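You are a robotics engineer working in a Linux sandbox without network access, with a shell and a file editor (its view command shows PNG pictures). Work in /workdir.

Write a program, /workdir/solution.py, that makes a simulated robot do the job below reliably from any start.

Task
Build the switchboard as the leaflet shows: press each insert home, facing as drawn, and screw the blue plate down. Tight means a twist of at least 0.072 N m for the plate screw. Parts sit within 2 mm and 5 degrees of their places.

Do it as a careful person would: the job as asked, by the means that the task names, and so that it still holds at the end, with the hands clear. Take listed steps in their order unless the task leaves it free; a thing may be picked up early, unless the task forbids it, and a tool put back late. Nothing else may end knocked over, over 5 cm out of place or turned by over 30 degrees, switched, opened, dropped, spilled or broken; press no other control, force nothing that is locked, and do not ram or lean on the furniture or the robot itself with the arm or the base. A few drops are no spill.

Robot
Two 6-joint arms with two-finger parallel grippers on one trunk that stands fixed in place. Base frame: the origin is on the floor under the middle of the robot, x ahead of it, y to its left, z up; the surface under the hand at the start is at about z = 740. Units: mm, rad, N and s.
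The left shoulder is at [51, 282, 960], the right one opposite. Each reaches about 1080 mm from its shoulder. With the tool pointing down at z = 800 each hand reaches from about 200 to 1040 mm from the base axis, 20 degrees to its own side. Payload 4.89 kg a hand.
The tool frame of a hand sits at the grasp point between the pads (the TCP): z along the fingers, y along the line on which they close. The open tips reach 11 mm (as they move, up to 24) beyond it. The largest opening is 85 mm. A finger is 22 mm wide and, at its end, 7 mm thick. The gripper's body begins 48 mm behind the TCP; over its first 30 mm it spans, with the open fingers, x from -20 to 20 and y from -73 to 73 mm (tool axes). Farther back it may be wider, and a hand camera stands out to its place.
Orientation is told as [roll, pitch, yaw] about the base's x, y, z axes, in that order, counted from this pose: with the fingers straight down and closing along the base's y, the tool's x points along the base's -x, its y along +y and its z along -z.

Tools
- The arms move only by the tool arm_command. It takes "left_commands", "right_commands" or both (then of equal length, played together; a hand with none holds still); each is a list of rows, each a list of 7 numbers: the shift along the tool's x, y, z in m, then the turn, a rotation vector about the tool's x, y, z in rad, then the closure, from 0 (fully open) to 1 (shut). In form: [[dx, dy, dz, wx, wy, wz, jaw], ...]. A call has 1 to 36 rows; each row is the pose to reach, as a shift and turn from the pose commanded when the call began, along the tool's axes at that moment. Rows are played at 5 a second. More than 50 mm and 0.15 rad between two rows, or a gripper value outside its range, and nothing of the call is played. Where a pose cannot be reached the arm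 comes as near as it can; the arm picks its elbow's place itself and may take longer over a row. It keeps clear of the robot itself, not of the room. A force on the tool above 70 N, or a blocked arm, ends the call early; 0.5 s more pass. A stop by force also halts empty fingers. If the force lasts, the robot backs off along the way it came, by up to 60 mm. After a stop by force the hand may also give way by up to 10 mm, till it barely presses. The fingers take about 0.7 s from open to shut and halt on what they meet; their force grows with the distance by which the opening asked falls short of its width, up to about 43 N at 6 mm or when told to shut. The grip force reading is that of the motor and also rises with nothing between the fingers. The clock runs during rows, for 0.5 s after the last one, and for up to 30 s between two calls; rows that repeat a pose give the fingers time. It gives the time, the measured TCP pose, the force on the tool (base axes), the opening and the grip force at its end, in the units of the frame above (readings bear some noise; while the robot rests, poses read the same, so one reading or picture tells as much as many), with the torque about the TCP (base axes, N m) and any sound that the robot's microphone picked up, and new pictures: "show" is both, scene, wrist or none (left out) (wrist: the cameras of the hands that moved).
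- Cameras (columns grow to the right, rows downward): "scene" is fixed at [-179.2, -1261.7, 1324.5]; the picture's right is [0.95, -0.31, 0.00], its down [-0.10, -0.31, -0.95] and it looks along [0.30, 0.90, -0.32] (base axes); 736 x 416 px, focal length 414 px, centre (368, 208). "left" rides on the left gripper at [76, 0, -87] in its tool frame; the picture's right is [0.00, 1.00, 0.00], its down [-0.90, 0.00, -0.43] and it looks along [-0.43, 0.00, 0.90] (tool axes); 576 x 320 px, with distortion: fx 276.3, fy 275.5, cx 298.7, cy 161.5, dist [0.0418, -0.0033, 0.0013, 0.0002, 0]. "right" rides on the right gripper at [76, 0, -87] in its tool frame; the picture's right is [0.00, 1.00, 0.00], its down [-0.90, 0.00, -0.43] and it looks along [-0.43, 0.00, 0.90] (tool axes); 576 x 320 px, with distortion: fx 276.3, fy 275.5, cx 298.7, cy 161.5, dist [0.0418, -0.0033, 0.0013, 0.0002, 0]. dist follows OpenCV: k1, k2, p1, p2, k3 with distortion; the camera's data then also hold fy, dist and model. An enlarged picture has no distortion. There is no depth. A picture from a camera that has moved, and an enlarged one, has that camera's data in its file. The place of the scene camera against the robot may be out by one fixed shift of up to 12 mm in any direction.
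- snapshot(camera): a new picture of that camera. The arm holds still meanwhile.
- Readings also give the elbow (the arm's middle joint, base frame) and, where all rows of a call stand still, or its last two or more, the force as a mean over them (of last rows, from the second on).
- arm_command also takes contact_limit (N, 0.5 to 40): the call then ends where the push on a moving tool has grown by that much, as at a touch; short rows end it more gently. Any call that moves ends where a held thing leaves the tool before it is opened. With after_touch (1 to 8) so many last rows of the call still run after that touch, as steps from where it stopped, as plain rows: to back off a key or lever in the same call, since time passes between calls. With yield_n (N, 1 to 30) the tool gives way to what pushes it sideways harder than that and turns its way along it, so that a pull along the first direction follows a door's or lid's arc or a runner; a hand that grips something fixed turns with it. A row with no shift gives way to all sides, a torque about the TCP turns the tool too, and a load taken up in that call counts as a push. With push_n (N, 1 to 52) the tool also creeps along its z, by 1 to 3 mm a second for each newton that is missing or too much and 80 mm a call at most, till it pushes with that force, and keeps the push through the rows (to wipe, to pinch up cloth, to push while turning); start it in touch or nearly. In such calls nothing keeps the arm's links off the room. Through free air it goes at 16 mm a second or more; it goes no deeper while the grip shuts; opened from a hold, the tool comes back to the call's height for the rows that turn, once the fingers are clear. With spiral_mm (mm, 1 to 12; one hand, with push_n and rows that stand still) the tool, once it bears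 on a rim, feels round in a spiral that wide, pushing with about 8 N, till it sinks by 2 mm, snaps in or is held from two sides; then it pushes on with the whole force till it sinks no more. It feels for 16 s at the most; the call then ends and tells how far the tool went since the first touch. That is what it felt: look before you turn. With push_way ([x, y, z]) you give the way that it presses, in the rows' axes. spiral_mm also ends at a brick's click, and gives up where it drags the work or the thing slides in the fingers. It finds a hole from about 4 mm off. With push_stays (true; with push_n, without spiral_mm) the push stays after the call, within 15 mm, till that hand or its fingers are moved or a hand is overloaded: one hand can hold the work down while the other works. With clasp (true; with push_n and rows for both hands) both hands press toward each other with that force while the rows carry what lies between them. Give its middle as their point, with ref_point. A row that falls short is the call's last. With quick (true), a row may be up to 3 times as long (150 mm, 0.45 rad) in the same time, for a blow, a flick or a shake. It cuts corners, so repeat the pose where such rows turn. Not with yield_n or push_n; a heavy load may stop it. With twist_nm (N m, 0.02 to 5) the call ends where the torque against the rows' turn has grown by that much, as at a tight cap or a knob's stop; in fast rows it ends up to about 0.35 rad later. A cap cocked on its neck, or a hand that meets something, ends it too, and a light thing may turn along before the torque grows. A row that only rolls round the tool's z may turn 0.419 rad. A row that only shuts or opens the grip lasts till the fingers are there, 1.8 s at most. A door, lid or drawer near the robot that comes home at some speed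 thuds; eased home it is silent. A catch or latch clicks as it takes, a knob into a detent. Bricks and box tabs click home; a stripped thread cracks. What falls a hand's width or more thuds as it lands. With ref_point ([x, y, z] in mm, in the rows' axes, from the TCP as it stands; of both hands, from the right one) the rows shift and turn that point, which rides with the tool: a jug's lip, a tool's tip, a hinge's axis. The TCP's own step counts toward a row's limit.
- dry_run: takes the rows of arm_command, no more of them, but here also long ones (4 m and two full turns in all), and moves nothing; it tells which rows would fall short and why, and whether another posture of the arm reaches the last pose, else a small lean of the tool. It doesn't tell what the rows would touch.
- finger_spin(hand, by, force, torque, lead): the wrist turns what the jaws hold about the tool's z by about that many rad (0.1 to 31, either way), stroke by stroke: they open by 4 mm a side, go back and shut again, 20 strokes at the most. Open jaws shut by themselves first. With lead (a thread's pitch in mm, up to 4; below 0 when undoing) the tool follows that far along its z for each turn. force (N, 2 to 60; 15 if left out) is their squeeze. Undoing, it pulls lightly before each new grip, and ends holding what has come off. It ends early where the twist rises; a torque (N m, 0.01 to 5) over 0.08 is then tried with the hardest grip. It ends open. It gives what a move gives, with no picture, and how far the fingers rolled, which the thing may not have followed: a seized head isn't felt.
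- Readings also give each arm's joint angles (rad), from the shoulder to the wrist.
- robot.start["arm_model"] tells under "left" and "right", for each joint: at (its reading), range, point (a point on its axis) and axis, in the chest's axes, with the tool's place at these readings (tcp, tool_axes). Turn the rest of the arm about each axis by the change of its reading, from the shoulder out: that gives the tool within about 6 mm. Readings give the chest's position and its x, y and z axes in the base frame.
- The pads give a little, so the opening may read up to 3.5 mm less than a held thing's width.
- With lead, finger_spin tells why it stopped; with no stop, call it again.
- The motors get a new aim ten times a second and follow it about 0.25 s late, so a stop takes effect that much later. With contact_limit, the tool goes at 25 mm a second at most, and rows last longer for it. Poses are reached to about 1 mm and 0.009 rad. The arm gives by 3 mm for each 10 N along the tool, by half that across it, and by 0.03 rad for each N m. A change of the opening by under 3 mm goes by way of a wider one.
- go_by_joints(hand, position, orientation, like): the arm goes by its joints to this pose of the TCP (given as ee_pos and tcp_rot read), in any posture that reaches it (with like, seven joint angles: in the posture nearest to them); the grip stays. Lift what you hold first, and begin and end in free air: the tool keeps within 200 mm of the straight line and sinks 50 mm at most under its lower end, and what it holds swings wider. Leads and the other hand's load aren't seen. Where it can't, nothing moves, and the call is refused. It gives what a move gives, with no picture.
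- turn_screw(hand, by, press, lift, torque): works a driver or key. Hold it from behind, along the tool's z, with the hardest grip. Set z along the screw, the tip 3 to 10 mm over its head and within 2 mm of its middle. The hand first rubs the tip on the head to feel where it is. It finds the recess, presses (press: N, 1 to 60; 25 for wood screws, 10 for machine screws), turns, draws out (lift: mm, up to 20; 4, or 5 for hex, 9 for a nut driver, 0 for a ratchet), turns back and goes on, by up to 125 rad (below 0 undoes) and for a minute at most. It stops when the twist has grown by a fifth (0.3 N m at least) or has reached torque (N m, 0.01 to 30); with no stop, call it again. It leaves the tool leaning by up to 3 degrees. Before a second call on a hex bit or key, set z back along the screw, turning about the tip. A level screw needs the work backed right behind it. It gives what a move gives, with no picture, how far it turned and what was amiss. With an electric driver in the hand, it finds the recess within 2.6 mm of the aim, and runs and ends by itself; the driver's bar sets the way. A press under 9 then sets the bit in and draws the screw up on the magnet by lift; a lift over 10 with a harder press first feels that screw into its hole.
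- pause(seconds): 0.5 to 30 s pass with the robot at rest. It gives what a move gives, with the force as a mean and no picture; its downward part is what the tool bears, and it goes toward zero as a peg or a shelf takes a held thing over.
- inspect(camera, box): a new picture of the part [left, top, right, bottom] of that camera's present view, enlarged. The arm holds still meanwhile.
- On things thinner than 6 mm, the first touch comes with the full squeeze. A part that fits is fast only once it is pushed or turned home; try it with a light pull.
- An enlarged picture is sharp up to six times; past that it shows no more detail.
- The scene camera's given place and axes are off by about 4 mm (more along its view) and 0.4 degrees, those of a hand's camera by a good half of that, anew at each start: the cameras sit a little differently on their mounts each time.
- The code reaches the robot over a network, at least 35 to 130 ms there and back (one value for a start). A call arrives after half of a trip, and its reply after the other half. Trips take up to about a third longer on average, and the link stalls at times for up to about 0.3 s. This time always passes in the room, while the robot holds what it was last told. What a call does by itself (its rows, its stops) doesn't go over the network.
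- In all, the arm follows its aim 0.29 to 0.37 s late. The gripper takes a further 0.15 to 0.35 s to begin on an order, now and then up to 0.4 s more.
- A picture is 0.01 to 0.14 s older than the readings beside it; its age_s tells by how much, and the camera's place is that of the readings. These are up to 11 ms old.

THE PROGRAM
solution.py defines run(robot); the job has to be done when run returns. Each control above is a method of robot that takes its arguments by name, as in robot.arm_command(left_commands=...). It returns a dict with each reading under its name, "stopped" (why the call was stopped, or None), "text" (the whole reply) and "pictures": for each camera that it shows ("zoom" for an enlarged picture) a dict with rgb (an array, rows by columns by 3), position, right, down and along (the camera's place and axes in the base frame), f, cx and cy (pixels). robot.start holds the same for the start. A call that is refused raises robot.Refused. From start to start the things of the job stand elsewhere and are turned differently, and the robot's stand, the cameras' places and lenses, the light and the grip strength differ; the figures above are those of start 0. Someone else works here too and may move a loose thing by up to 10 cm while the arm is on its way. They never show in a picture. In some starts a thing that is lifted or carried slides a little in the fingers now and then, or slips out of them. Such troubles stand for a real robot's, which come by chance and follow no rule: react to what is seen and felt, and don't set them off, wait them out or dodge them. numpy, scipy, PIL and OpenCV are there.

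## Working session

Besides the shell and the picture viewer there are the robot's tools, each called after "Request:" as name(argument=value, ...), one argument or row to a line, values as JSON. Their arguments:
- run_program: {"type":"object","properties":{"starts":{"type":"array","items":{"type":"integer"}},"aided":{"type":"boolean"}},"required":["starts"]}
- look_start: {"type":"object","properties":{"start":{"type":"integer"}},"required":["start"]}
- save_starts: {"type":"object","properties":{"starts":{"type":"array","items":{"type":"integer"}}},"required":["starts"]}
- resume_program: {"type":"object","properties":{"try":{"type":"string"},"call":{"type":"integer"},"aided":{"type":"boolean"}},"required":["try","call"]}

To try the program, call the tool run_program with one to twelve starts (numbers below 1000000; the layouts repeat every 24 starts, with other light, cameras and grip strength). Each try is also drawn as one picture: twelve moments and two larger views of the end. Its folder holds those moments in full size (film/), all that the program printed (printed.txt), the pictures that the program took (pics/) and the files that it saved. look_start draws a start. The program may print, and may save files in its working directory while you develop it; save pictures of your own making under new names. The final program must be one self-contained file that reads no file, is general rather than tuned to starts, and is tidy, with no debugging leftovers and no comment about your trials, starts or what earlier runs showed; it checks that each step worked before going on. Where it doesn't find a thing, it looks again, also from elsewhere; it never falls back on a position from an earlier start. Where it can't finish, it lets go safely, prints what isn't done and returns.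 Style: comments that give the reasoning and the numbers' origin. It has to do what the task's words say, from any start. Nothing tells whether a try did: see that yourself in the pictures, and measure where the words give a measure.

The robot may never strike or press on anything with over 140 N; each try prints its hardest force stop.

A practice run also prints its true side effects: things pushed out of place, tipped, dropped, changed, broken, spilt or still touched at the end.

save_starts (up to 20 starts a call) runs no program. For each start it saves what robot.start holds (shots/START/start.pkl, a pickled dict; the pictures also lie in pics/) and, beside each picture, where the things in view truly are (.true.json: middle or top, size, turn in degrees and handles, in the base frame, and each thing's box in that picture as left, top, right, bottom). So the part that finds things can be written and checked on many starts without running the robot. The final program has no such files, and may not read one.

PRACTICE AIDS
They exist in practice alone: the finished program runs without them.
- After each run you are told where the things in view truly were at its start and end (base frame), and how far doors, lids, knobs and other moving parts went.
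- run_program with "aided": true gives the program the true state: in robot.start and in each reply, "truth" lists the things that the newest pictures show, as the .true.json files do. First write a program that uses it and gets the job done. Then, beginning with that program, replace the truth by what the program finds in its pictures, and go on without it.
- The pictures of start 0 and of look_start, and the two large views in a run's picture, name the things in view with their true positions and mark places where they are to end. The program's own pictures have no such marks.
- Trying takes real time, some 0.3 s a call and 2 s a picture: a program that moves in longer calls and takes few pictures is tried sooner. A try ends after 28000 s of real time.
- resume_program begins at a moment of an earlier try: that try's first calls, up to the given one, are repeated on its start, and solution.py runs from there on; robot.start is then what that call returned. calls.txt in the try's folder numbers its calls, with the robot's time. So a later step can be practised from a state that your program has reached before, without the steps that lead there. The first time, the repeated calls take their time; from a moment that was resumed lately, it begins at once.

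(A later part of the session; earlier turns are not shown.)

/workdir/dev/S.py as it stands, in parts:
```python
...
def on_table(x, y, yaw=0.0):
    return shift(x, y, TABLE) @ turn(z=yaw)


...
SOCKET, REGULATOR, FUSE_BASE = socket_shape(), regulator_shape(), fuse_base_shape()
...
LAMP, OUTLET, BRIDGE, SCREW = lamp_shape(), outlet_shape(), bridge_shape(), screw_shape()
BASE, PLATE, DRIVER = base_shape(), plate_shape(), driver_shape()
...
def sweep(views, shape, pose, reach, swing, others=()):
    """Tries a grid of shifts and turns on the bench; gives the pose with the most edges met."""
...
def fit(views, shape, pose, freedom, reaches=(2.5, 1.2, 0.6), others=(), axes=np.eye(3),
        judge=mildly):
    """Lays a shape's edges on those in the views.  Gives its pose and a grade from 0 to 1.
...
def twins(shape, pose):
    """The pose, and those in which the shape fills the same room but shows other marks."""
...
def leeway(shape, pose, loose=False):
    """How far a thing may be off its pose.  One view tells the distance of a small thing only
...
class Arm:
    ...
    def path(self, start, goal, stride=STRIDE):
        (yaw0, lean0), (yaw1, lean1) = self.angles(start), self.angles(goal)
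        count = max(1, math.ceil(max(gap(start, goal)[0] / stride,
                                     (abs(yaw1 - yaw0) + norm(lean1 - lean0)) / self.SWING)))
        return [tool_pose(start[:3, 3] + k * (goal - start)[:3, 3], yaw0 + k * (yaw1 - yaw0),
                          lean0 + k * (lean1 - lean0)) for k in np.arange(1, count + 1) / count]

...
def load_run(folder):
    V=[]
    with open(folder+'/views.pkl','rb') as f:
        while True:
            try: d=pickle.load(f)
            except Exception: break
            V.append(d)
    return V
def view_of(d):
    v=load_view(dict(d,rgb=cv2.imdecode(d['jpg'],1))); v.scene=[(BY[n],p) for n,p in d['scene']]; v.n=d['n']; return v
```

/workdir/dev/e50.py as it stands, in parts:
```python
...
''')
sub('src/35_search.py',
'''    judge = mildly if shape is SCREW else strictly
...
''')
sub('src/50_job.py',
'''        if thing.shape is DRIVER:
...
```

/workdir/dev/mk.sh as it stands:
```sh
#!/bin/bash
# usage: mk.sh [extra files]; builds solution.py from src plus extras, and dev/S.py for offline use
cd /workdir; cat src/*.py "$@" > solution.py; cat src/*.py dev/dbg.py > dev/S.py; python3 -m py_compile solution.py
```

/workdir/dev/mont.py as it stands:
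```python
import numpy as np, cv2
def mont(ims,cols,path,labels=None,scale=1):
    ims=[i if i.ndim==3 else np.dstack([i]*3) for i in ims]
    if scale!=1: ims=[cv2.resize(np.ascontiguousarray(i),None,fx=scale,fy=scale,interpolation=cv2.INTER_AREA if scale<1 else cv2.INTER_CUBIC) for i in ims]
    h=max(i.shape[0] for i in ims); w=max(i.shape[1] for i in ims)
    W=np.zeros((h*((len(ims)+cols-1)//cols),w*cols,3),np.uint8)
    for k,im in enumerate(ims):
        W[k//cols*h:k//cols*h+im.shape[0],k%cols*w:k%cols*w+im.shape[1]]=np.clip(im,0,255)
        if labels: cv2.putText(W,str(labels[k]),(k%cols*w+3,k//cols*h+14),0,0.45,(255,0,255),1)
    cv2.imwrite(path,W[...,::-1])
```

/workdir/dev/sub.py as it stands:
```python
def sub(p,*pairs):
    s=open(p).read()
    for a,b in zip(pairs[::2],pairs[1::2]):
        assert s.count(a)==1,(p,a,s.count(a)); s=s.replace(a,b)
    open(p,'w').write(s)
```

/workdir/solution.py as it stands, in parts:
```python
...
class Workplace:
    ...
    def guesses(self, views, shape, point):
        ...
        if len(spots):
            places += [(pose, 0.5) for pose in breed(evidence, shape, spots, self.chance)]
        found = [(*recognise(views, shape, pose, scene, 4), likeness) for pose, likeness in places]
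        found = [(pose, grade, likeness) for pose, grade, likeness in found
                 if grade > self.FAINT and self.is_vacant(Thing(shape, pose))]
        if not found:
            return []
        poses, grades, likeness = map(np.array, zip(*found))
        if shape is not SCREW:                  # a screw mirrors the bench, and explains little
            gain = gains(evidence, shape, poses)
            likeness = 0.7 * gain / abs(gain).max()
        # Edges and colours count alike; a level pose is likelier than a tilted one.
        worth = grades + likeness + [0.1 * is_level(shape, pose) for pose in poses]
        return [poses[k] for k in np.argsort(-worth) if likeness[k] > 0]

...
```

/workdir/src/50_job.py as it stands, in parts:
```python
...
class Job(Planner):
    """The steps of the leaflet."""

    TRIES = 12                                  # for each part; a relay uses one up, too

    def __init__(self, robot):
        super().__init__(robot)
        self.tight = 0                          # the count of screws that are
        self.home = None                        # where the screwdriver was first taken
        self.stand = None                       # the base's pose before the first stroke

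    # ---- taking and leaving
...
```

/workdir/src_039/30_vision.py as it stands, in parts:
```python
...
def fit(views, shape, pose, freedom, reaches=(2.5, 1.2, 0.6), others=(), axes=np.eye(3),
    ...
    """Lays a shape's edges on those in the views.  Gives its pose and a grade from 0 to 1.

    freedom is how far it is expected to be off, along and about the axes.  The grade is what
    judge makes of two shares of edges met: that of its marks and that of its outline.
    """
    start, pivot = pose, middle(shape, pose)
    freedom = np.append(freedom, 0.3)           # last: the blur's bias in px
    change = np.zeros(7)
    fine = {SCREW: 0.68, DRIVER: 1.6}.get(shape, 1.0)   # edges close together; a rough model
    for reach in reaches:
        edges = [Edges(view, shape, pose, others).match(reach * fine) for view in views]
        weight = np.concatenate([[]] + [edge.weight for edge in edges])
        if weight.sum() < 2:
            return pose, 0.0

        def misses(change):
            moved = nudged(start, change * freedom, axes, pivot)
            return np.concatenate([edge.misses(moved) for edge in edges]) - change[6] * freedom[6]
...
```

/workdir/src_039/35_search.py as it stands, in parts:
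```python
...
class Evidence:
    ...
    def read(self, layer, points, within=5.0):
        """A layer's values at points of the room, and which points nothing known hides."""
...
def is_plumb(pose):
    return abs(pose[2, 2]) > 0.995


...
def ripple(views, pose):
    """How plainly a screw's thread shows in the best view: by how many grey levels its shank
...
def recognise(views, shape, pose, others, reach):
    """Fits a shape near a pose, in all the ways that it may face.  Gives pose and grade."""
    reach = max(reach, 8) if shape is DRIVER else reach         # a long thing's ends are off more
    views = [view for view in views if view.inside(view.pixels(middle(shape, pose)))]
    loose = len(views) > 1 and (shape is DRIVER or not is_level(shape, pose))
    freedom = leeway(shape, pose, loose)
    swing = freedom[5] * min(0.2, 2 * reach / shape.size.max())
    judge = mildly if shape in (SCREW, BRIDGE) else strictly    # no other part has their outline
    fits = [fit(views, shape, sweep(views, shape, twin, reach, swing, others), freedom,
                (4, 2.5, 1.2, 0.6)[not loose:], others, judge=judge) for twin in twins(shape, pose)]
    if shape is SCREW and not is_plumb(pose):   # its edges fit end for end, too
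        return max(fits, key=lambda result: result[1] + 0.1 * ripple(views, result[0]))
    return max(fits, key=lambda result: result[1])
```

```bash
cd /workdir && python3 - <<'E'
import sys; sys.path.insert(0,'dev')
from sub import sub
sub('src/30_vision.py','''    fine = {SCREW: 0.68, DRIVER: 1.6}.get(shape, 1.0)   # edges close together; a rough model
''','''    # A screw's edges lie close together; the handle's curves and the pocket's lead-in are only
    # roughly modelled.
    fine = {SCREW: 0.68, DRIVER: 1.6, FUSE_BASE: 1.5}.get(shape, 1.0)
''')
E
dev/mk.sh; cat > dev/f8.py <<'E'
import sys,re,glob; sys.path.insert(0,'dev')
from S import *
from mont import mont
cases=[]
for d in sorted(glob.glob('runs/04[01]_*')):
    V=load_run(d)
    for l in open(d+'/out.txt'):
        m=re.search(r'(rec) \[((?:v\d+ ?){1,2})\] screw \((\S+) (\S+) (\S+) y(\S+) t(\S+)\).*g(\S+)',l)
        if m and m[7] in ('0.0','180.0') and float(m[8])>0.4:
            cases.append((d,[V[int(n[1:])] for n in m[2].split()],on_table(float(m[3]),float(m[4])),m[7],m[8]))
pickle.dump(cases,open('dev/scr.pkl','wb')); print(len(cases))
R=[]
for d,vs,p,t,g in cases:
    vs=[view_of(v) for v in vs]
    gs=[fit(vs,SCREW,sweep(vs,SCREW,q,7,0),leeway(SCREW,q))[1] for q in twins(SCREW,p)]
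    R.append(gs)
    if gs[0]-gs[1]<0.15: print(d,[v.n for v in vs],t,g,np.round(gs,2))
R=np.array(R); print(R.mean(0),np.percentile(R[:,0],[2,10,50]),np.percentile(R[:,1],[50,90,98]))
E
time python3 dev/f8.py
```

```text
156
runs/040_start152 [168] 0.0 0.69 [0.44 0.54]
runs/040_start162 [37, 38] 0.0 0.53 [0.53 0.4 ]
runs/040_start167 [25, 26] 0.0 0.55 [0.55 0.41]
runs/041_start288281 [29, 30] 0.0 0.61 [0.61 0.5 ]
runs/041_start288281 [31, 32] 180.0 0.52 [0.48 0.52]
runs/041_start288281 [127] 0.0 0.73 [0.73 0.63]
runs/041_start480526 [31, 32] 180.0 0.55 [0.53 0.54]
runs/041_start98678 [29, 30] 0.0 0.64 [0.64 0.49]
[0.79 0.45] [0.53 0.67 0.81] [0.46 0.58 0.63]
real	0m11.908s
user	0m10.681s
sys	0m0.871s
```

```bash
cd /workdir && python3 - <<'E'
import sys; sys.path.insert(0,'dev')
from sub import sub
sub('src/35_search.py','''    if shape is SCREW and not is_plumb(pose):   # its edges fit end for end, too
        return max(fits, key=lambda result: result[1] + 0.1 * ripple(views, result[0]))
    return max(fits, key=lambda result: result[1])
''','''    if shape is not SCREW:
        return max(fits, key=lambda result: result[1])
    # A screw's edges fit end for end, too.  It seldom stands on its head; lying, its thread tells.
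    return max(fits, key=lambda result: result[1] + (0.05 * result[0][2, 2] if is_plumb(pose)
                                                     else 0.1 * ripple(views, result[0])))
''')
sub('src/50_job.py','TRIES = 12 ','TRIES = 16 ')
E
dev/mk.sh; awk 'length>100' solution.py | wc -l; python3 -m pyflakes solution.py 2>&1 | head; python3 - <<'E'
import ast,re
src=open('/workdir/solution.py').read(); t=ast.parse(src)
names=set()
for n in ast.walk(t):
    if isinstance(n,(ast.FunctionDef,ast.ClassDef)): names.add(n.name)
    if isinstance(n,ast.Name) and isinstance(n.ctx,ast.Store): names.add(n.id)
    if isinstance(n,ast.Attribute) and isinstance(n.ctx,ast.Store): names.add(n.attr)
    if isinstance(n,ast.alias): names.add(n.asname or n.name)
print([n for n in names if len(re.findall(r'\b%s\b'%re.escape(n),src))<2])
E
grep -n -i -E "trial|start [0-9]|earlier run|debug|open\(|pickle|truth" solution.py; wc -l solution.py; cp -r src src_044
python3 -c "
import random; random.seed(44)
for lay in 6,20,5,22,4,8,14,1,11,19: print(random.randrange(1000,40000)*24+lay,end=', ')"
```

```text
0
python3.13: No module named pyflakes
['run']
2264 solution.py
666558, 841940, 876437, 207502, 301852, 621008, 378158, 479449, 69755, 377419, 
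```

Request:
run_program(
  starts=[666558,841940,876437,207502,301852,621008,378158,479449,69755,377419],
)

```text
start 666558: the program ran to its end; ended at 2833 s after 1525 calls; force stops 0; side effects: none; picture: runs/044_start666558/film.png
truly, at the start (base frame, mm): wooden switchboard base middle [784.0, -143.0, 757.0], turned -97.0 degrees; blue face plate middle [726.0, -431.0, 746.0], turned 1.0 degrees; three pin socket middle [602.0, -39.0, 755.0], turned -106.0 degrees; three pin socket middle [922.0, -38.0, 755.0], turned 102.0 degrees; three pin socket middle [774.0, 293.0, 755.0], turned 167.0 degrees; iron regulator middle [1056.0, 34.0, 759.0], turned -169.0 degrees; fuse base middle [1023.0, 180.0, 755.0], turned 100.0 degrees; red main switch middle [733.0, 225.0, 757.0], turned 24.0 degrees; cream switch middle [927.0, -165.0, 757.0], turned 46.0 degrees; cream switch middle [631.0, 109.0, 757.0], turned 67.0 degrees; cream switch middle [720.0, 72.0, 757.0], turned 173.0 degrees; green pilot lamp middle [869.0, 60.0, 756.0], turned 42.0 degrees; black charging outlet middle [848.0, 120.0, 755.0], turned -97.0 degrees; white fuse bridge middle [637.0, 39.0, 752.0], turned -47.0 degrees; plate screw middle [568.0, -102.0, 750.0], turned 6.0 degrees; plate screw middle [589.0, 10.0, 750.0], turned 94.0 degrees
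truly, at the end (base frame, mm): wooden switchboard base middle [779.0, -142.0, 757.0], turned -97.0 degrees; blue face plate middle [779.0, -143.0, 780.0], turned -97.0 degrees; three pin socket middle [816.0, -121.0, 769.0], turned -97.0 degrees; three pin socket middle [809.0, -172.0, 769.0], turned -97.0 degrees; three pin socket middle [822.0, -69.0, 769.0], turned -97.0 degrees; iron regulator middle [803.0, -224.0, 774.0], turned -97.0 degrees; fuse base middle [756.0, -51.0, 769.0], turned 83.0 degrees; red main switch middle [752.0, -80.0, 771.0], turned -97.0 degrees; cream switch middle [741.0, -167.0, 771.0], turned -97.0 degrees; cream switch middle [745.0, -138.0, 771.0], turned -97.0 degrees; cream switch middle [749.0, -109.0, 771.0], turned -97.0 degrees; green pilot lamp middle [738.0, -195.0, 770.0], turned 83.0 degrees; black charging outlet middle [734.0, -224.0, 769.0], turned -97.0 degrees; white fuse bridge middle [756.0, -51.0, 784.0], turned -97.0 degrees; plate screw middle [830.0, -263.0, 771.0], turned -86.0 degrees; plate screw middle [858.0, -37.0, 771.0], turned 62.0 degrees
The socket: the right arm stopped short (stopped in row 10 (right hand): the force on the tool changed by as much as was asked; the commanded pose now lies on the row's line, as far along as the tool got); trying again.
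The screwdriver: it has shifted too far in the fingers; trying again.

start 841940: the program ran to its end; ended at 2686 s after 1474 calls; force stops 0; side effects: none; picture: runs/044_start841940/film.png
truly, at the start (base frame, mm): wooden switchboard base middle [905.0, -203.0, 757.0], turned -162.0 degrees; blue face plate middle [907.0, -429.0, 746.0], turned -4.0 degrees; three pin socket middle [1055.0, 96.0, 755.0], turned -19.0 degrees; three pin socket middle [966.0, 91.0, 755.0], turned -180.0 degrees; three pin socket middle [934.0, 162.0, 755.0], turned -94.0 degrees; iron regulator middle [973.0, 14.0, 759.0], turned 16.0 degrees; fuse base middle [791.0, 199.0, 755.0], turned -109.0 degrees; red main switch middle [794.0, 46.0, 757.0], turned -30.0 degrees; cream switch middle [876.0, -37.0, 757.0], turned -95.0 degrees; cream switch middle [787.0, -44.0, 757.0], turned -171.0 degrees; cream switch middle [808.0, 272.0, 757.0], turned 152.0 degrees; green pilot lamp middle [859.0, 191.0, 756.0], turned 66.0 degrees; black charging outlet middle [726.0, 263.0, 755.0], turned -154.0 degrees; white fuse bridge middle [1055.0, -50.0, 752.0], turned 71.0 degrees; plate screw middle [911.0, 84.0, 750.0], turned -25.0 degrees; plate screw middle [739.0, 22.0, 750.0], turned -168.0 degrees
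truly, at the end (base frame, mm): wooden switchboard base middle [900.0, -199.0, 757.0], turned -161.0 degrees; blue face plate middle [899.0, -199.0, 780.0], turned -161.0 degrees; three pin socket middle [886.0, -239.0, 769.0], turned -162.0 degrees; three pin socket middle [935.0, -223.0, 769.0], turned -161.0 degrees; three pin socket middle [984.0, -206.0, 769.0], turned -161.0 degrees; iron regulator middle [836.0, -256.0, 774.0], turned -161.0 degrees; fuse base middle [971.0, -139.0, 769.0], turned -162.0 degrees; red main switch middle [944.0, -148.0, 771.0], turned -162.0 degrees; cream switch middle [889.0, -167.0, 771.0], turned -162.0 degrees; cream switch middle [916.0, -157.0, 771.0], turned -162.0 degrees; cream switch middle [861.0, -176.0, 771.0], turned -161.0 degrees; green pilot lamp middle [834.0, -185.0, 770.0], turned 19.0 degrees; black charging outlet middle [806.0, -194.0, 769.0], turned -161.0 degrees; white fuse bridge middle [971.0, -139.0, 784.0], turned -161.0 degrees; plate screw middle [1029.0, -225.0, 771.0], turned -86.0 degrees; plate screw middle [986.0, -100.0, 771.0], turned 151.0 degrees

start 876437: the program ran to its end; ended at 2673 s after 1440 calls; force stops 0; side effects: none; picture: runs/044_start876437/film.png
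truly, at the start (base frame, mm): wooden switchboard base middle [805.0, -52.0, 757.0], turned -98.0 degrees; blue face plate middle [797.0, -284.0, 746.0], turned 2.0 degrees; three pin socket middle [978.0, 13.0, 755.0], turned -78.0 degrees; three pin socket middle [650.0, 407.0, 755.0], turned 23.0 degrees; three pin socket middle [786.0, 355.0, 755.0], turned 19.0 degrees; iron regulator middle [884.0, 131.0, 759.0], turned 68.0 degrees; fuse base middle [801.0, 184.0, 755.0], turned 147.0 degrees; red main switch middle [667.0, 170.0, 757.0], turned 75.0 degrees; cream switch middle [779.0, 434.0, 757.0], turned -121.0 degrees; cream switch middle [813.0, 125.0, 757.0], turned 70.0 degrees; cream switch middle [650.0, 332.0, 757.0], turned 130.0 degrees; green pilot lamp middle [662.0, 260.0, 756.0], turned 114.0 degrees; black charging outlet middle [947.0, 296.0, 755.0], turned -138.0 degrees; white fuse bridge middle [716.0, 188.0, 752.0], turned -9.0 degrees; plate screw middle [742.0, 139.0, 750.0], turned 0.0 degrees; plate screw middle [953.0, -45.0, 750.0], turned 64.0 degrees
truly, at the end (base frame, mm): wooden switchboard base middle [796.0, -47.0, 757.0], turned -98.0 degrees; blue face plate middle [797.0, -47.0, 780.0], turned -98.0 degrees; three pin socket middle [826.0, -78.0, 769.0], turned -98.0 degrees; three pin socket middle [841.0, 25.0, 769.0], turned -98.0 degrees; three pin socket middle [833.0, -26.0, 769.0], turned -98.0 degrees; iron regulator middle [819.0, -129.0, 774.0], turned -98.0 degrees; fuse base middle [774.0, 44.0, 769.0], turned 82.0 degrees; red main switch middle [770.0, 15.0, 771.0], turned -98.0 degrees; cream switch middle [766.0, -14.0, 771.0], turned -98.0 degrees; cream switch middle [762.0, -43.0, 771.0],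 turned -98.0 degrees; cream switch middle [758.0, -71.0, 771.0], turned -98.0 degrees; green pilot lamp middle [754.0, -100.0, 770.0], turned 82.0 degrees; black charging outlet middle [750.0, -129.0, 769.0], turned 82.0 degrees; white fuse bridge middle [774.0, 44.0, 784.0], turned -98.0 degrees; plate screw middle [715.0, -151.0, 771.0], turned -39.0 degrees; plate screw middle [877.0, 57.0, 771.0], turned 35.0 degrees

start 207502: the program ran to its end; ended at 3358 s after 1630 calls; force stops 0; side effects: none; picture: runs/044_start207502/film.png
truly, at the start (base frame, mm): wooden switchboard base middle [840.0, -107.0, 757.0], turned -85.0 degrees; blue face plate middle [737.0, -338.0, 746.0], turned -3.0 degrees; three pin socket middle [944.0, 260.0, 755.0], turned -120.0 degrees; three pin socket middle [618.0, 281.0, 755.0], turned 96.0 degrees; three pin socket middle [715.0, 93.0, 755.0], turned 88.0 degrees; iron regulator middle [924.0, 80.0, 759.0], turned -141.0 degrees; fuse base middle [1017.0, 209.0, 755.0], turned 67.0 degrees; red main switch middle [650.0, 84.0, 757.0], turned 32.0 degrees; cream switch middle [711.0, 18.0, 757.0], turned 97.0 degrees; cream switch middle [853.0, 74.0, 757.0], turned -16.0 degrees; cream switch middle [609.0, 209.0, 757.0], turned 134.0 degrees; green pilot lamp middle [717.0, -65.0, 756.0], turned 177.0 degrees; black charging outlet middle [638.0, -181.0, 755.0], turned 136.0 degrees; white fuse bridge middle [775.0, 249.0, 752.0], turned 53.0 degrees; plate screw middle [745.0, 209.0, 750.0], turned -36.0 degrees; plate screw middle [615.0, 37.0, 750.0], turned -52.0 degrees
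truly, at the end (base frame, mm): wooden switchboard base middle [825.0, -105.0, 757.0], turned -84.0 degrees; blue face plate middle [824.0, -106.0, 780.0], turned -84.0 degrees; three pin socket middle [856.0, -76.0, 769.0], turned -84.0 degrees; three pin socket middle [851.0, -24.0, 769.0], turned -84.0 degrees; three pin socket middle [861.0, -127.0, 769.0], turned -84.0 degrees; iron regulator middle [867.0, -179.0, 774.0], turned -84.0 degrees; fuse base middle [782.0, -22.0, 769.0], turned 96.0 degrees; red main switch middle [785.0, -51.0, 771.0], turned -84.0 degrees; cream switch middle [791.0, -109.0, 771.0], turned -84.0 degrees; cream switch middle [788.0, -80.0, 771.0], turned -84.0 degrees; cream switch middle [794.0, -137.0, 771.0], turned -84.0 degrees; green pilot lamp middle [797.0, -166.0, 770.0], turned -84.0 degrees; black charging outlet middle [800.0, -195.0, 769.0], turned -84.0 degrees; white fuse bridge middle [782.0, -22.0, 784.0], turned -84.0 degrees; plate screw middle [879.0, 15.0, 771.0], turned -82.0 degrees; plate screw middle [902.0, -211.0, 771.0], turned -149.0 degrees
The socket: it slipped out of the fingers; trying again.
The socket: it is not where it was seen; trying again.
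The cream switch: it is not between the fingers; trying again.
The plate: it slipped out of the fingers; trying again.

start 301852: the program ran to its end; ended at 2841 s after 1486 calls; force stops 0; side effects: none; picture: runs/044_start301852/film.png
truly, at the start (base frame, mm): wooden switchboard base middle [582.0, -95.0, 757.0], turned -93.0 degrees; blue face plate middle [589.0, -313.0, 746.0], turned 0.0 degrees; three pin socket middle [716.0, 106.0, 755.0], turned 170.0 degrees; three pin socket middle [487.0, 231.0, 755.0], turned -123.0 degrees; three pin socket middle [780.0, 293.0, 755.0], turned -162.0 degrees; iron regulator middle [445.0, 325.0, 759.0], turned 127.0 degrees; fuse base middle [711.0, -56.0, 755.0], turned 127.0 degrees; red main switch middle [394.0, 244.0, 757.0], turned -29.0 degrees; cream switch middle [390.0, -254.0, 757.0], turned 4.0 degrees; cream switch middle [389.0, 66.0, 757.0], turned 122.0 degrees; cream switch middle [650.0, 83.0, 757.0], turned -131.0 degrees; green pilot lamp middle [543.0, 309.0, 756.0], turned 149.0 degrees; black charging outlet middle [588.0, 197.0, 755.0], turned 12.0 degrees; white fuse bridge middle [494.0, 141.0, 752.0], turned -122.0 degrees; plate screw middle [467.0, -145.0, 750.0], turned -164.0 degrees; plate screw middle [578.0, 137.0, 750.0], turned -165.0 degrees
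truly, at the end (base frame, mm): wooden switchboard base middle [572.0, -90.0, 757.0], turned -93.0 degrees; blue face plate middle [572.0, -90.0, 780.0], turned -93.0 degrees; three pin socket middle [608.0, -66.0, 769.0], turned -93.0 degrees; three pin socket middle [610.0, -14.0, 769.0], turned -93.0 degrees; three pin socket middle [605.0, -118.0, 769.0], turned -93.0 degrees; iron regulator middle [602.0, -170.0, 774.0], turned -93.0 degrees; fuse base middle [543.0, -1.0, 769.0], turned 87.0 degrees; red main switch middle [541.0, -30.0, 771.0], turned -93.0 degrees; cream switch middle [540.0, -59.0, 771.0], turned -93.0 degrees; cream switch middle [538.0, -88.0, 771.0], turned -93.0 degrees; cream switch middle [537.0, -117.0, 771.0], turned -93.0 degrees; green pilot lamp middle [535.0, -146.0, 770.0], turned 87.0 degrees; black charging outlet middle [534.0, -175.0, 769.0], turned -93.0 degrees; white fuse bridge middle [543.0, -1.0, 784.0], turned 87.0 degrees; plate screw middle [500.0, -200.0, 771.0], turned 173.0 degrees; plate screw middle [632.0, -207.0, 771.0], turned 85.0 degrees
The plate: it is not between the fingers; trying again.
The screwdriver: it has shifted too far in the fingers; trying again.

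start 621008: the program ran to its end; ended at 2614 s after 1418 calls; force stops 0; side effects: none; picture: runs/044_start621008/film.png
truly, at the start (base frame, mm): wooden switchboard base middle [685.0, -190.0, 757.0], turned -91.0 degrees; blue face plate middle [645.0, -430.0, 746.0], turned 0.0 degrees; three pin socket middle [727.0, 32.0, 755.0], turned 166.0 degrees; three pin socket middle [780.0, 171.0, 755.0], turned 87.0 degrees; three pin socket middle [606.0, 291.0, 755.0], turned -4.0 degrees; iron regulator middle [597.0, 87.0, 759.0], turned 100.0 degrees; fuse base middle [622.0, 22.0, 755.0], turned 92.0 degrees; red main switch middle [838.0, 79.0, 757.0], turned 134.0 degrees; cream switch middle [878.0, 14.0, 757.0], turned -26.0 degrees; cream switch middle [929.0, 111.0, 757.0], turned -8.0 degrees; cream switch middle [641.0, 152.0, 757.0], turned -53.0 degrees; green pilot lamp middle [857.0, 278.0, 756.0], turned -91.0 degrees; black charging outlet middle [550.0, -272.0, 755.0], turned 108.0 degrees; white fuse bridge middle [493.0, 61.0, 752.0], turned -7.0 degrees; plate screw middle [579.0, -192.0, 750.0], turned 24.0 degrees; plate screw middle [790.0, 20.0, 750.0], turned 151.0 degrees
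truly, at the end (base frame, mm): wooden switchboard base middle [675.0, -190.0, 757.0], turned -92.0 degrees; blue face plate middle [676.0, -189.0, 780.0], turned -91.0 degrees; three pin socket middle [711.0, -112.0, 769.0], turned -92.0 degrees; three pin socket middle [710.0, -164.0, 769.0], turned -91.0 degrees; three pin socket middle [708.0, -216.0, 769.0], turned -91.0 degrees; iron regulator middle [707.0, -268.0, 774.0], turned -92.0 degrees; fuse base middle [644.0, -102.0, 769.0], turned 88.0 degrees; red main switch middle [643.0, -131.0, 771.0], turned -92.0 degrees; cream switch middle [642.0, -160.0, 771.0], turned -91.0 degrees; cream switch middle [640.0, -218.0, 771.0], turned -91.0 degrees; cream switch middle [641.0, -189.0, 771.0], turned -92.0 degrees; green pilot lamp middle [640.0, -247.0, 770.0], turned 88.0 degrees; black charging outlet middle [639.0, -276.0, 769.0], turned 88.0 degrees; white fuse bridge middle [644.0, -102.0, 784.0], turned -92.0 degrees; plate screw middle [738.0, -305.0, 771.0], turned -64.0 degrees; plate screw middle [606.0, -302.0, 771.0], turned 143.0 degrees
The socket: it is not between the fingers; trying again.

start 378158: the program ran to its end; ended at 2991 s after 1634 calls; force stops 0; side effects: none; picture: runs/044_start378158/film.png
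truly, at the start (base frame, mm): wooden switchboard base middle [874.0, -199.0, 757.0], turned -60.0 degrees; blue face plate middle [833.0, -449.0, 746.0], turned 5.0 degrees; three pin socket middle [655.0, 228.0, 755.0], turned 62.0 degrees; three pin socket middle [946.0, 283.0, 755.0], turned -84.0 degrees; three pin socket middle [662.0, 18.0, 755.0], turned 93.0 degrees; iron regulator middle [990.0, 56.0, 759.0], turned 56.0 degrees; fuse base middle [803.0, 230.0, 755.0], turned -13.0 degrees; red main switch middle [738.0, 69.0, 757.0], turned -40.0 degrees; cream switch middle [871.0, 140.0, 757.0], turned -91.0 degrees; cream switch middle [842.0, 34.0, 757.0], turned 148.0 degrees; cream switch middle [762.0, -8.0, 757.0], turned -135.0 degrees; green pilot lamp middle [970.0, -4.0, 756.0], turned -97.0 degrees; black charging outlet middle [674.0, -302.0, 755.0], turned -180.0 degrees; white fuse bridge middle [687.0, 94.0, 752.0], turned -168.0 degrees; plate screw middle [630.0, -108.0, 750.0], turned -136.0 degrees; plate screw middle [720.0, -179.0, 750.0], turned -64.0 degrees
truly, at the end (base frame, mm): wooden switchboard base middle [866.0, -203.0, 757.0], turned -61.0 degrees; blue face plate middle [867.0, -203.0, 780.0], turned -61.0 degrees; three pin socket middle [858.0, -118.0, 769.0], turned -61.0 degrees; three pin socket middle [908.0, -209.0, 769.0], turned -61.0 degrees; three pin socket middle [883.0, -164.0, 769.0], turned -61.0 degrees; iron regulator middle [933.0, -255.0, 774.0], turned -61.0 degrees; fuse base middle [794.0, -143.0, 769.0], turned -61.0 degrees; red main switch middle [808.0, -168.0, 771.0], turned -61.0 degrees; cream switch middle [850.0, -245.0, 771.0], turned -61.0 degrees; cream switch middle [836.0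, -219.0, 771.0], turned -61.0 degrees; cream switch middle [822.0, -194.0, 771.0], turned -61.0 degrees; green pilot lamp middle [864.0, -270.0, 770.0], turned -61.0 degrees; black charging outlet middle [878.0, -296.0, 769.0], turned 119.0 degrees; white fuse bridge middle [794.0, -143.0, 784.0], turned 118.0 degrees; plate screw middle [869.0, -71.0, 771.0], turned 79.0 degrees; plate screw middle [753.0, -135.0, 771.0], turned 165.0 degrees
The plate: it slipped out of the fingers; trying again.
The screwdriver: it is working out of the fingers; trying again.

start 479449: the program ran to its end; ended at 2153 s after 926 calls; force stops 2, the hardest at 72 N; side effects: none; picture: runs/044_start479449/film.png
truly, at the start (base frame, mm): wooden switchboard base middle [592.0, -133.0, 757.0], turned -91.0 degrees; blue face plate middle [543.0, -389.0, 746.0], turned 1.0 degrees; three pin socket middle [682.0, 158.0, 755.0], turned -177.0 degrees; three pin socket middle [609.0, 305.0, 755.0], turned -45.0 degrees; three pin socket middle [722.0, -217.0, 755.0], turned 103.0 degrees; iron regulator middle [799.0, 10.0, 759.0], turned -22.0 degrees; fuse base middle [664.0, 26.0, 755.0], turned -78.0 degrees; red main switch middle [550.0, 158.0, 757.0], turned 6.0 degrees; cream switch middle [909.0, 206.0, 757.0], turned -12.0 degrees; cream switch middle [841.0, 208.0, 757.0], turned 100.0 degrees; cream switch middle [575.0, 221.0, 757.0], turned -94.0 degrees; green pilot lamp middle [695.0, 230.0, 756.0], turned 152.0 degrees; black charging outlet middle [605.0, 93.0, 755.0], turned -114.0 degrees; white fuse bridge middle [855.0, 160.0, 752.0], turned 150.0 degrees; plate screw middle [598.0, -277.0, 750.0], turned -112.0 degrees; plate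 screw middle [512.0, 82.0, 750.0], turned -143.0 degrees
truly, at the end (base frame, mm): wooden switchboard base middle [592.0, -132.0, 757.0], turned -91.0 degrees; blue face plate middle [592.0, -132.0, 780.0], turned -91.0 degrees; three pin socket middle [627.0, -54.0, 769.0], turned -91.0 degrees; three pin socket middle [626.0, -158.0, 769.0], turned -91.0 degrees; three pin socket middle [627.0, -106.0, 769.0], turned -91.0 degrees; iron regulator middle [625.0, -210.0, 774.0], turned -91.0 degrees; fuse base middle [560.0, -44.0, 769.0], turned -91.0 degrees; red main switch middle [559.0, -73.0, 771.0], turned -91.0 degrees; cream switch middle [558.0, -160.0, 771.0], turned -92.0 degrees; cream switch middle [558.0, -131.0, 771.0], turned -91.0 degrees; cream switch middle [559.0, -102.0, 771.0], turned -91.0 degrees; green pilot lamp middle [557.0, -189.0, 770.0], turned 89.0 degrees; black charging outlet middle [557.0, -218.0, 769.0], turned 89.0 degrees; white fuse bridge middle [560.0, -44.0, 784.0], turned 89.0 degrees; plate screw middle [435.0, -219.0, 750.0], turned 25.0 degrees; rusty cell middle [591.0, -719.0, 779.0], turned -90.0 degrees
The plate: the right arm stopped short (stopped in row 10 (right hand): the force on the tool changed by as much as was asked; the commanded pose now lies on the row's line, as far along as the tool got); trying again.
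The plate: the right arm stopped short (stopped in row 10 (right hand): the force on the tool changed by as much as was asked; the commanded pose now lies on the row's line, as far along as the tool got); trying again.
The plate: the right arm stopped short (stopped in row 10 (right hand): the force on the tool changed by as much as was asked; the commanded pose now lies on the row's line, as far along as the tool got); trying again.
The plate: the right arm stopped short (stopped in row 10 (right hand): the force on the tool changed by as much as was asked; the commanded pose now lies on the row's line, as far along as the tool got); trying again.
The plate: it lies otherwise than it seemed from afar; trying again.
The plate: it lies otherwise than it seemed from afar; trying again.
The plate: the right arm stopped short (stopped in row 10 (right hand): the force on the tool changed by as much as was asked; the commanded pose now lies on the row's line, as far along as the tool got); trying again.
The plate: it lies otherwise than it seemed from afar; trying again.
The plate: the right arm stopped short (stopped in row 10 (right hand): the force on the tool changed by as much as was asked; the commanded pose now lies on the row's line, as far along as the tool got); trying again.
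The plate: it slipped out of the fingers; trying again.
The plate: the right arm stopped short (stopped in row 10 (right hand): the force on the tool changed by as much as was asked; the commanded pose now lies on the row's line, as far along as the tool got); trying again.
The plate: the right arm stopped short (stopped in row 10 (right hand): the force on the tool changed by as much as was asked; the commanded pose now lies on the row's line, as far along as the tool got); trying again.
The plate: the right arm stopped short (stopped in row 10 (right hand): the force on the tool changed by as much as was asked; the commanded pose now lies on the row's line, as far along as the tool got); trying again.
The plate: it lies otherwise than it seemed from afar; trying again.
The plate: it lies otherwise than it seemed from afar; trying again.
Stopped: the work with the plate failed again and again.  Not put in: plate, screw, screw, screw, screw.  Screws tight: 0 of 4.

start 69755: the program ran to its end; ended at 3063 s after 1593 calls; force stops 0; side effects: none; picture: runs/044_start69755/film.png
truly, at the start (base frame, mm): wooden switchboard base middle [822.0, -34.0, 757.0], turned -92.0 degrees; blue face plate middle [801.0, -250.0, 746.0], turned 1.0 degrees; three pin socket middle [962.0, 16.0, 755.0], turned 90.0 degrees; three pin socket middle [742.0, 210.0, 755.0], turned 108.0 degrees; three pin socket middle [668.0, 136.0, 755.0], turned 148.0 degrees; iron regulator middle [908.0, 198.0, 759.0], turned 148.0 degrees; fuse base middle [959.0, 431.0, 755.0], turned -138.0 degrees; red main switch middle [794.0, 396.0, 757.0], turned 103.0 degrees; cream switch middle [658.0, -134.0, 757.0], turned -132.0 degrees; cream switch middle [919.0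, 298.0, 757.0], turned 147.0 degrees; cream switch middle [717.0, 387.0, 757.0], turned -2.0 degrees; green pilot lamp middle [843.0, 292.0, 756.0], turned -150.0 degrees; black charging outlet middle [971.0, 78.0, 755.0], turned 1.0 degrees; white fuse bridge middle [882.0, 409.0, 752.0], turned 20.0 degrees; plate screw middle [668.0, 230.0, 750.0], turned 141.0 degrees; plate screw middle [797.0, 314.0, 750.0], turned 29.0 degrees
truly, at the end (base frame, mm): wooden switchboard base middle [805.0, -20.0, 757.0], turned -91.0 degrees; blue face plate middle [805.0, -21.0, 780.0], turned -91.0 degrees; three pin socket middle [838.0, -47.0, 769.0], turned -91.0 degrees; three pin socket middle [839.0, 5.0, 769.0], turned -91.0 degrees; three pin socket middle [840.0, 57.0, 769.0], turned -91.0 degrees; iron regulator middle [837.0, -99.0, 774.0], turned -91.0 degrees; fuse base middle [772.0, 67.0, 769.0], turned 89.0 degrees; red main switch middle [772.0, 38.0, 771.0], turned -91.0 degrees; cream switch middle [770.0, -49.0, 771.0], turned -91.0 degrees; cream switch middle [771.0, -20.0, 771.0], turned -91.0 degrees; cream switch middle [771.0, 9.0, 771.0], turned -91.0 degrees; green pilot lamp middle [770.0, -78.0, 770.0], turned 89.0 degrees; black charging outlet middle [769.0, -107.0, 769.0], turned -91.0 degrees; white fuse bridge middle [772.0, 67.0, 784.0], turned -91.0 degrees; plate screw middle [869.0, -136.0, 771.0], turned 22.0 degrees; plate screw middle [741.0, 95.0, 771.0], turned -47.0 degrees
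The socket: the left arm stopped short (stopped in row 10 (left hand): the force on the tool changed by as much as was asked; the commanded pose now lies on the row's line, as far along as the tool got); trying again.
The regulator: it slipped out of the fingers; trying again.
The plate: it slipped out of the fingers; trying again.
The screwdriver: it slipped out of the fingers; trying again.
The screwdriver: it slipped out of the fingers; trying again.

start 377419: the program ran to its end; ended at 2892 s after 1539 calls; force stops 0; side effects: none; picture: runs/044_start377419/film.png
truly, at the start (base frame, mm): wooden switchboard base middle [570.0, 30.0, 757.0], turned -98.0 degrees; blue face plate middle [540.0, -358.0, 746.0], turned 0.0 degrees; three pin socket middle [643.0, 234.0, 755.0], turned -61.0 degrees; three pin socket middle [450.0, 224.0, 755.0], turned 50.0 degrees; three pin socket middle [419.0, 62.0, 755.0], turned -158.0 degrees; iron regulator middle [529.0, 388.0, 759.0], turned 171.0 degrees; fuse base middle [717.0, 83.0, 755.0], turned -154.0 degrees; cream switch middle [545.0, 229.0, 757.0], turned 152.0 degrees; cream switch middle [719.0, 215.0, 757.0], turned 73.0 degrees; cream switch middle [619.0, 334.0, 757.0], turned -147.0 degrees; green pilot lamp middle [437.0, 159.0, 756.0], turned -106.0 degrees; black charging outlet middle [866.0, 170.0, 755.0], turned 22.0 degrees; white fuse bridge middle [486.0, 293.0, 752.0], turned 27.0 degrees; plate screw middle [460.0, -169.0, 750.0], turned 156.0 degrees; plate screw middle [648.0, -191.0, 750.0], turned 65.0 degrees; plate screw middle [591.0, -241.0, 750.0], turned -50.0 degrees
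truly, at the end (base frame, mm): wooden switchboard base middle [560.0, 37.0, 757.0], turned -97.0 degrees; blue face plate middle [561.0, 37.0, 780.0], turned -97.0 degrees; three pin socket middle [591.0, 7.0, 769.0], turned -98.0 degrees; three pin socket middle [597.0, 58.0, 769.0], turned -98.0 degrees; three pin socket middle [604.0, 110.0, 769.0], turned -97.0 degrees; iron regulator middle [584.0, -45.0, 774.0], turned -97.0 degrees; fuse base middle [538.0, 127.0, 769.0], turned 83.0 degrees; red main switch middle [534.0, 99.0, 771.0], turned -97.0 degrees; cream switch middle [530.0, 70.0, 771.0], turned -97.0 degrees; cream switch middle [523.0, 12.0, 771.0], turned -97.0 degrees; cream switch middle [527.0, 41.0, 771.0], turned -98.0 degrees; green pilot lamp middle [519.0, -16.0, 770.0], turned -97.0 degrees; black charging outlet middle [516.0, -45.0, 769.0], turned -97.0 degrees; white fuse bridge middle [538.0, 127.0, 784.0], turned -98.0 degrees; plate screw middle [641.0, 141.0, 771.0], turned -126.0 degrees; plate screw middle [480.0, -68.0, 771.0], turned 86.0 degrees
While getting clear: it slipped out of the fingers
The screwdriver: it is working out of the fingers; trying again.
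```

View /workdir/runs/044_start479449/film.png

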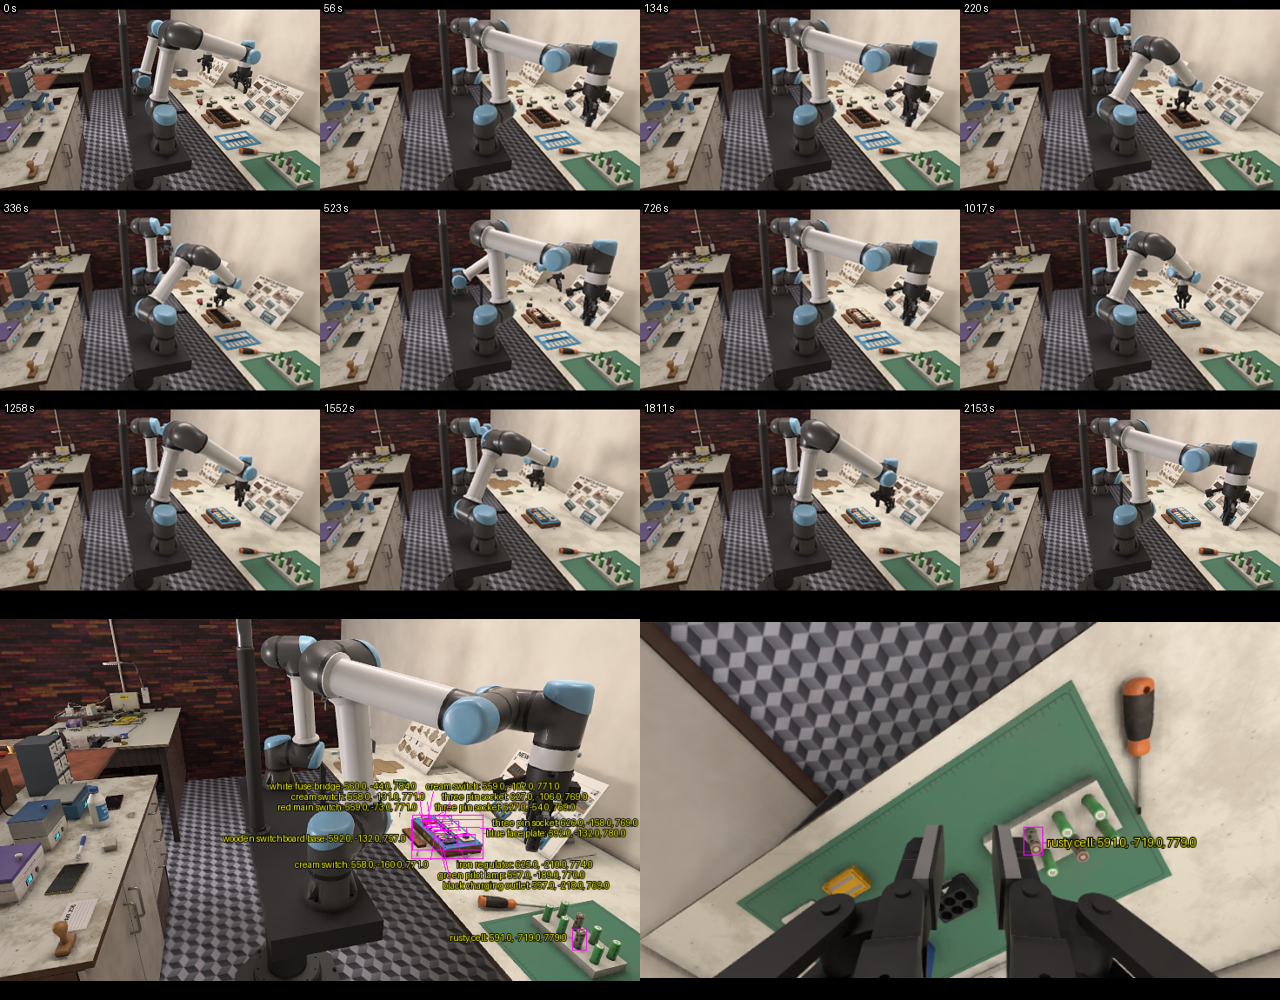

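```bash
cd /workdir/runs/044_start479449 && ls && ls pics | wc -l && ls pics | head -5 && head -5 calls.txt | cut -c1-250 && grep -n -i -E "stop|force" calls.txt | cut -c1-220 | head -40
```

```text
calls.txt
film
film.png
pics
printed.txt
solution.py
662
000_left.json
000_left.png
000_right.json
000_right.png
000_scene.json
1 4.6 s arm_command
2 7.5 s arm_command
3 7.6 s inspect
4 11.9 s arm_command
5 11.9 s inspect
```

```bash
cd /workdir/runs/044_start479449 && awk '$2>860 && $2<1130' calls.txt | tr '\n' ';' | sed 's/ s arm_command/A/g; s/ s inspect/I/g'; echo; ls pics | grep png | sed -n '110,150p' | tr '\n' ' '; cat pics/$(ls pics | grep json | sed -n 120p)
```

```text
452 862.2A;453 862.4I;454 866.3A;455 866.4I;456 870.3A;457 870.4I;458 875.5A;459 875.6I;460 877.5A;461 880.1A;462 881.6A;463 887.7A;464 889.8A;465 889.9I;466 894.0A;467 894.1I;468 898.3A;469 898.4I;470 910.1A;471 913.6A;472 913.8I;473 917.7A;474 917.8I;475 921.7A;476 921.8I;477 925.7A;478 925.8I;479 931.6A;480 931.7I;481 933.5A;482 936.3A;483 937.8A;484 944.3A;485 944.4I;486 948.6A;487 948.7I;488 952.8A;489 952.9I;490 965.2A;491 967.9A;492 968.0I;493 972.2A;494 972.3I;495 976.5A;496 976.6I;497 987.0A;498 991.9A;499 992.0I;500 995.9A;501 996.0I;502 1000.0A;503 1000.1I;504 1004.0A;505 1004.1I;506 1010.9A;507 1015.2A;508 1015.3I;509 1017.2A;510 1020.1A;511 1021.6A;512 1024.8A;513 1024.9I;514 1029.0A;515 1029.1I;516 1033.3A;517 1033.4I;518 1047.1A;519 1049.8A;520 1049.9I;521 1054.0A;522 1054.1I;523 1058.2A;524 1058.3I;525 1068.7A;526 1071.8A;527 1071.9I;528 1076.1A;529 1076.2I;530 1080.3A;531 1080.4I;532 1091.6A;533 1095.9A;534 1096.0I;535 1100.1A;536 1100.2I;537 1104.4A;538 1104.5I;539 1115.2A;540 1118.4A;541 1118.5I;542 1122.5A;543 1122.6I;544 1126.7A;545 1126.8I;
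380_zoom.png 382_zoom.png 384_zoom.png 390_zoom.png 392_zoom.png 396_zoom.png 397_zoom.png 400_zoom.png 407_zoom.png 412_zoom.png 414_zoom.png 417_zoom.png 418_zoom.png 421_zoom.png 430_zoom.png 432_zoom.png 434_zoom.png 438_zoom.png 442_zoom.png 444_zoom.png 447_zoom.png 448_zoom.png 451_zoom.png 468_zoom.png 470_zoom.png 472_zoom.png 475_zoom.png 477_zoom.png 479_zoom.png 483_zoom.png 485_zoom.png 487_zoom.png 490_zoom.png 492_zoom.png 494_zoom.png 498_zoom.png 500_zoom.png 502_zoom.png 504_zoom.png 506_zoom.png 512_zoom.png {"position": [789.7, 201.3, 867.0], "right": [0.5006, 0.8657, -0.001], "down": [0.7782, -0.4494, 0.4388], "along": [0.3793, -0.2204, -0.8986], "f": 1197.2, "cx": 308.2, "cy": -6.7, "age_s": 0.05}
```

```bash
cd /workdir/runs/044_start479449 && awk '$1>408 && $1<465' calls.txt | tr '\n' ';' | sed 's/ s arm_command/A/g; s/ s inspect/I/g'; echo; ls pics | grep png | tr '\n' ' ' | sed 's/_zoom.png//g' | cut -c300-900; cd /workdir; cat > dev/p1.py <<'E'
import sys,glob; sys.path.insert(0,'dev')
import cv2
from mont import mont
# usage: p1.py folder out cols scale first last   (numbers of the picture files)
F=sorted((int(f.split('/')[-1].split('_')[0]),f) for f in glob.glob(sys.argv[1]+'/pics/*_zoom.png'))
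F=[(n,f) for n,f in F if int(sys.argv[5])<=n<=int(sys.argv[6])]
mont([cv2.imread(f)[...,::-1].copy() for n,f in F],int(sys.argv[3]),sys.argv[2],[str(n) for n,f in F],float(sys.argv[4]))
E
grep -c inspect runs/044_start479449/calls.txt; awk '$1<=459' runs/044_start479449/calls.txt | grep -c inspect; ls runs/044_start479449/pics | grep zoom.png | sort -n | awk '{print NR, $0}' | sed -n '120,150p' | tr '\n' ' '
```

```text
409 750.8A;410 751.9A;411 753.0A;412 754.0A;413 755.2A;414 756.3A;415 757.4A;416 758.5A;417 759.5A;418 761.2A;419 762.5A;420 763.5A;421 765.0A;422 768.3A;423 768.4I;424 772.5A;425 772.6I;426 776.8A;427 776.9I;428 789.5A;429 791.8A;430 791.9I;431 796.1A;432 796.2I;433 800.4A;434 800.5I;435 810.2A;436 814.5A;437 814.6I;438 818.7A;439 818.8I;440 823.0A;441 823.0I;442 833.3A;443 836.0A;444 836.1I;445 840.3A;446 840.4I;447 844.7A;448 844.8I;449 854.3A;450 858.2A;451 858.3I;452 862.2A;453 862.4I;454 866.3A;455 866.4I;456 870.3A;457 870.4I;458 875.5A;459 875.6I;460 877.5A;461 880.1A;462 881.6A;463 887.7A;464 889.8A;
2 225 228 229 232 241 245 247 250 251 254 264 270 273 275 277 281 283 285 294 296 301 302 305 315 319 321 324 325 328 336 342 344 347 348 351 365 367 369 373 375 377 380 382 384 390 392 396 397 400 407 412 414 417 418 421 430 432 434 438 442 444 447 448 451 468 470 472 475 477 479 483 485 487 490 492 494 498 500 502 504 506 512 514 516 520 522 524 526 528 533 535 537 541 543 545 548 550 552 554 557 563 565 567 570 572 574 578 580 582 585 587 589 592 594 596 599 602 607 609 611 614 616 618 622 624 626 628 630 633 637 642 644 646 650 652 654 657 659 661 664 666 668 670 672 676 682 684 686 689 691
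328
146
120 421_zoom.png 121 430_zoom.png 122 432_zoom.png 123 434_zoom.png 124 438_zoom.png 125 442_zoom.png 126 444_zoom.png 127 447_zoom.png 128 448_zoom.png 129 451_zoom.png 130 468_zoom.png 131 470_zoom.png 132 472_zoom.png 133 475_zoom.png 134 477_zoom.png 135 479_zoom.png 136 483_zoom.png 137 485_zoom.png 138 487_zoom.png 139 490_zoom.png 140 492_zoom.png 141 494_zoom.png 142 498_zoom.png 143 500_zoom.png 144 502_zoom.png 145 504_zoom.png 146 506_zoom.png 147 512_zoom.png 148 514_zoom.png 149 516_zoom.png 150 520_zoom.png 
```

```bash
cd /workdir; awk '$1>385 && $1<425' runs/044_start479449/calls.txt | tr '\n' ';' | sed 's/ s arm_command/A/g; s/ s inspect/I/g'; python3 dev/p1.py runs/044_start479449 v/p1.png 4 0.8 438 483; for n in 447 448 451 468 470; do cat runs/044_start479449/pics/${n}_zoom.json; echo; done
```

```text
386 710.5A;387 710.6I;388 714.2A;389 714.3I;390 717.8A;391 717.9I;392 726.4A;393 731.1A;394 731.2I;395 732.8A;396 735.6A;397 736.7A;398 736.8I;399 738.7A;400 738.8I;401 740.1A;402 744.2A;403 744.3I;404 744.5I;405 745.8A;406 747.3A;407 747.4I;408 749.5A;409 750.8A;410 751.9A;411 753.0A;412 754.0A;413 755.2A;414 756.3A;415 757.4A;416 758.5A;417 759.5A;418 761.2A;419 762.5A;420 763.5A;421 765.0A;422 768.3A;423 768.4I;424 772.5A;{"position": [593.3, -56.7, 936.9], "right": [0.9998, -0.0196, -0.0012], "down": [-0.0172, -0.9033, 0.4287], "along": [-0.0095, -0.4286, -0.9034], "f": 279.2, "cx": 291.3, "cy": 161.7, "age_s": 0.021}
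{"position": [593.3, -56.7, 936.9], "right": [0.9998, -0.0194, -0.0012], "down": [-0.017, -0.9032, 0.4288], "along": [-0.0094, -0.4286, -0.9034], "f": 279.2, "cx": 291.3, "cy": 161.7, "age_s": 0.034}
{"position": [593.1, -55.9, 916.5], "right": [0.9999, -0.0108, -0.0011], "down": [-0.0092, -0.9034, 0.4288], "along": [-0.0056, -0.4288, -0.9034], "f": 279.2, "cx": 291.3, "cy": 161.7, "age_s": 0.031}
{"position": [557.5, -38.5, 1027.3], "right": [0.9399, 0.3413, 0.0042], "down": [0.3063, -0.8488, 0.431], "along": [0.1507, -0.4038, -0.9024], "f": 279.2, "cx": 291.3, "cy": 161.7, "age_s": 0.023}
{"position": [513.7, -193.5, 1027.3], "right": [-0.6204, 0.7842, -0.0034], "down": [0.7056, 0.5601, 0.434], "along": [0.3423, 0.2669, -0.9009], "f": 279.2, "cx": 291.3, "cy": 161.7, "age_s": 0.036}
```

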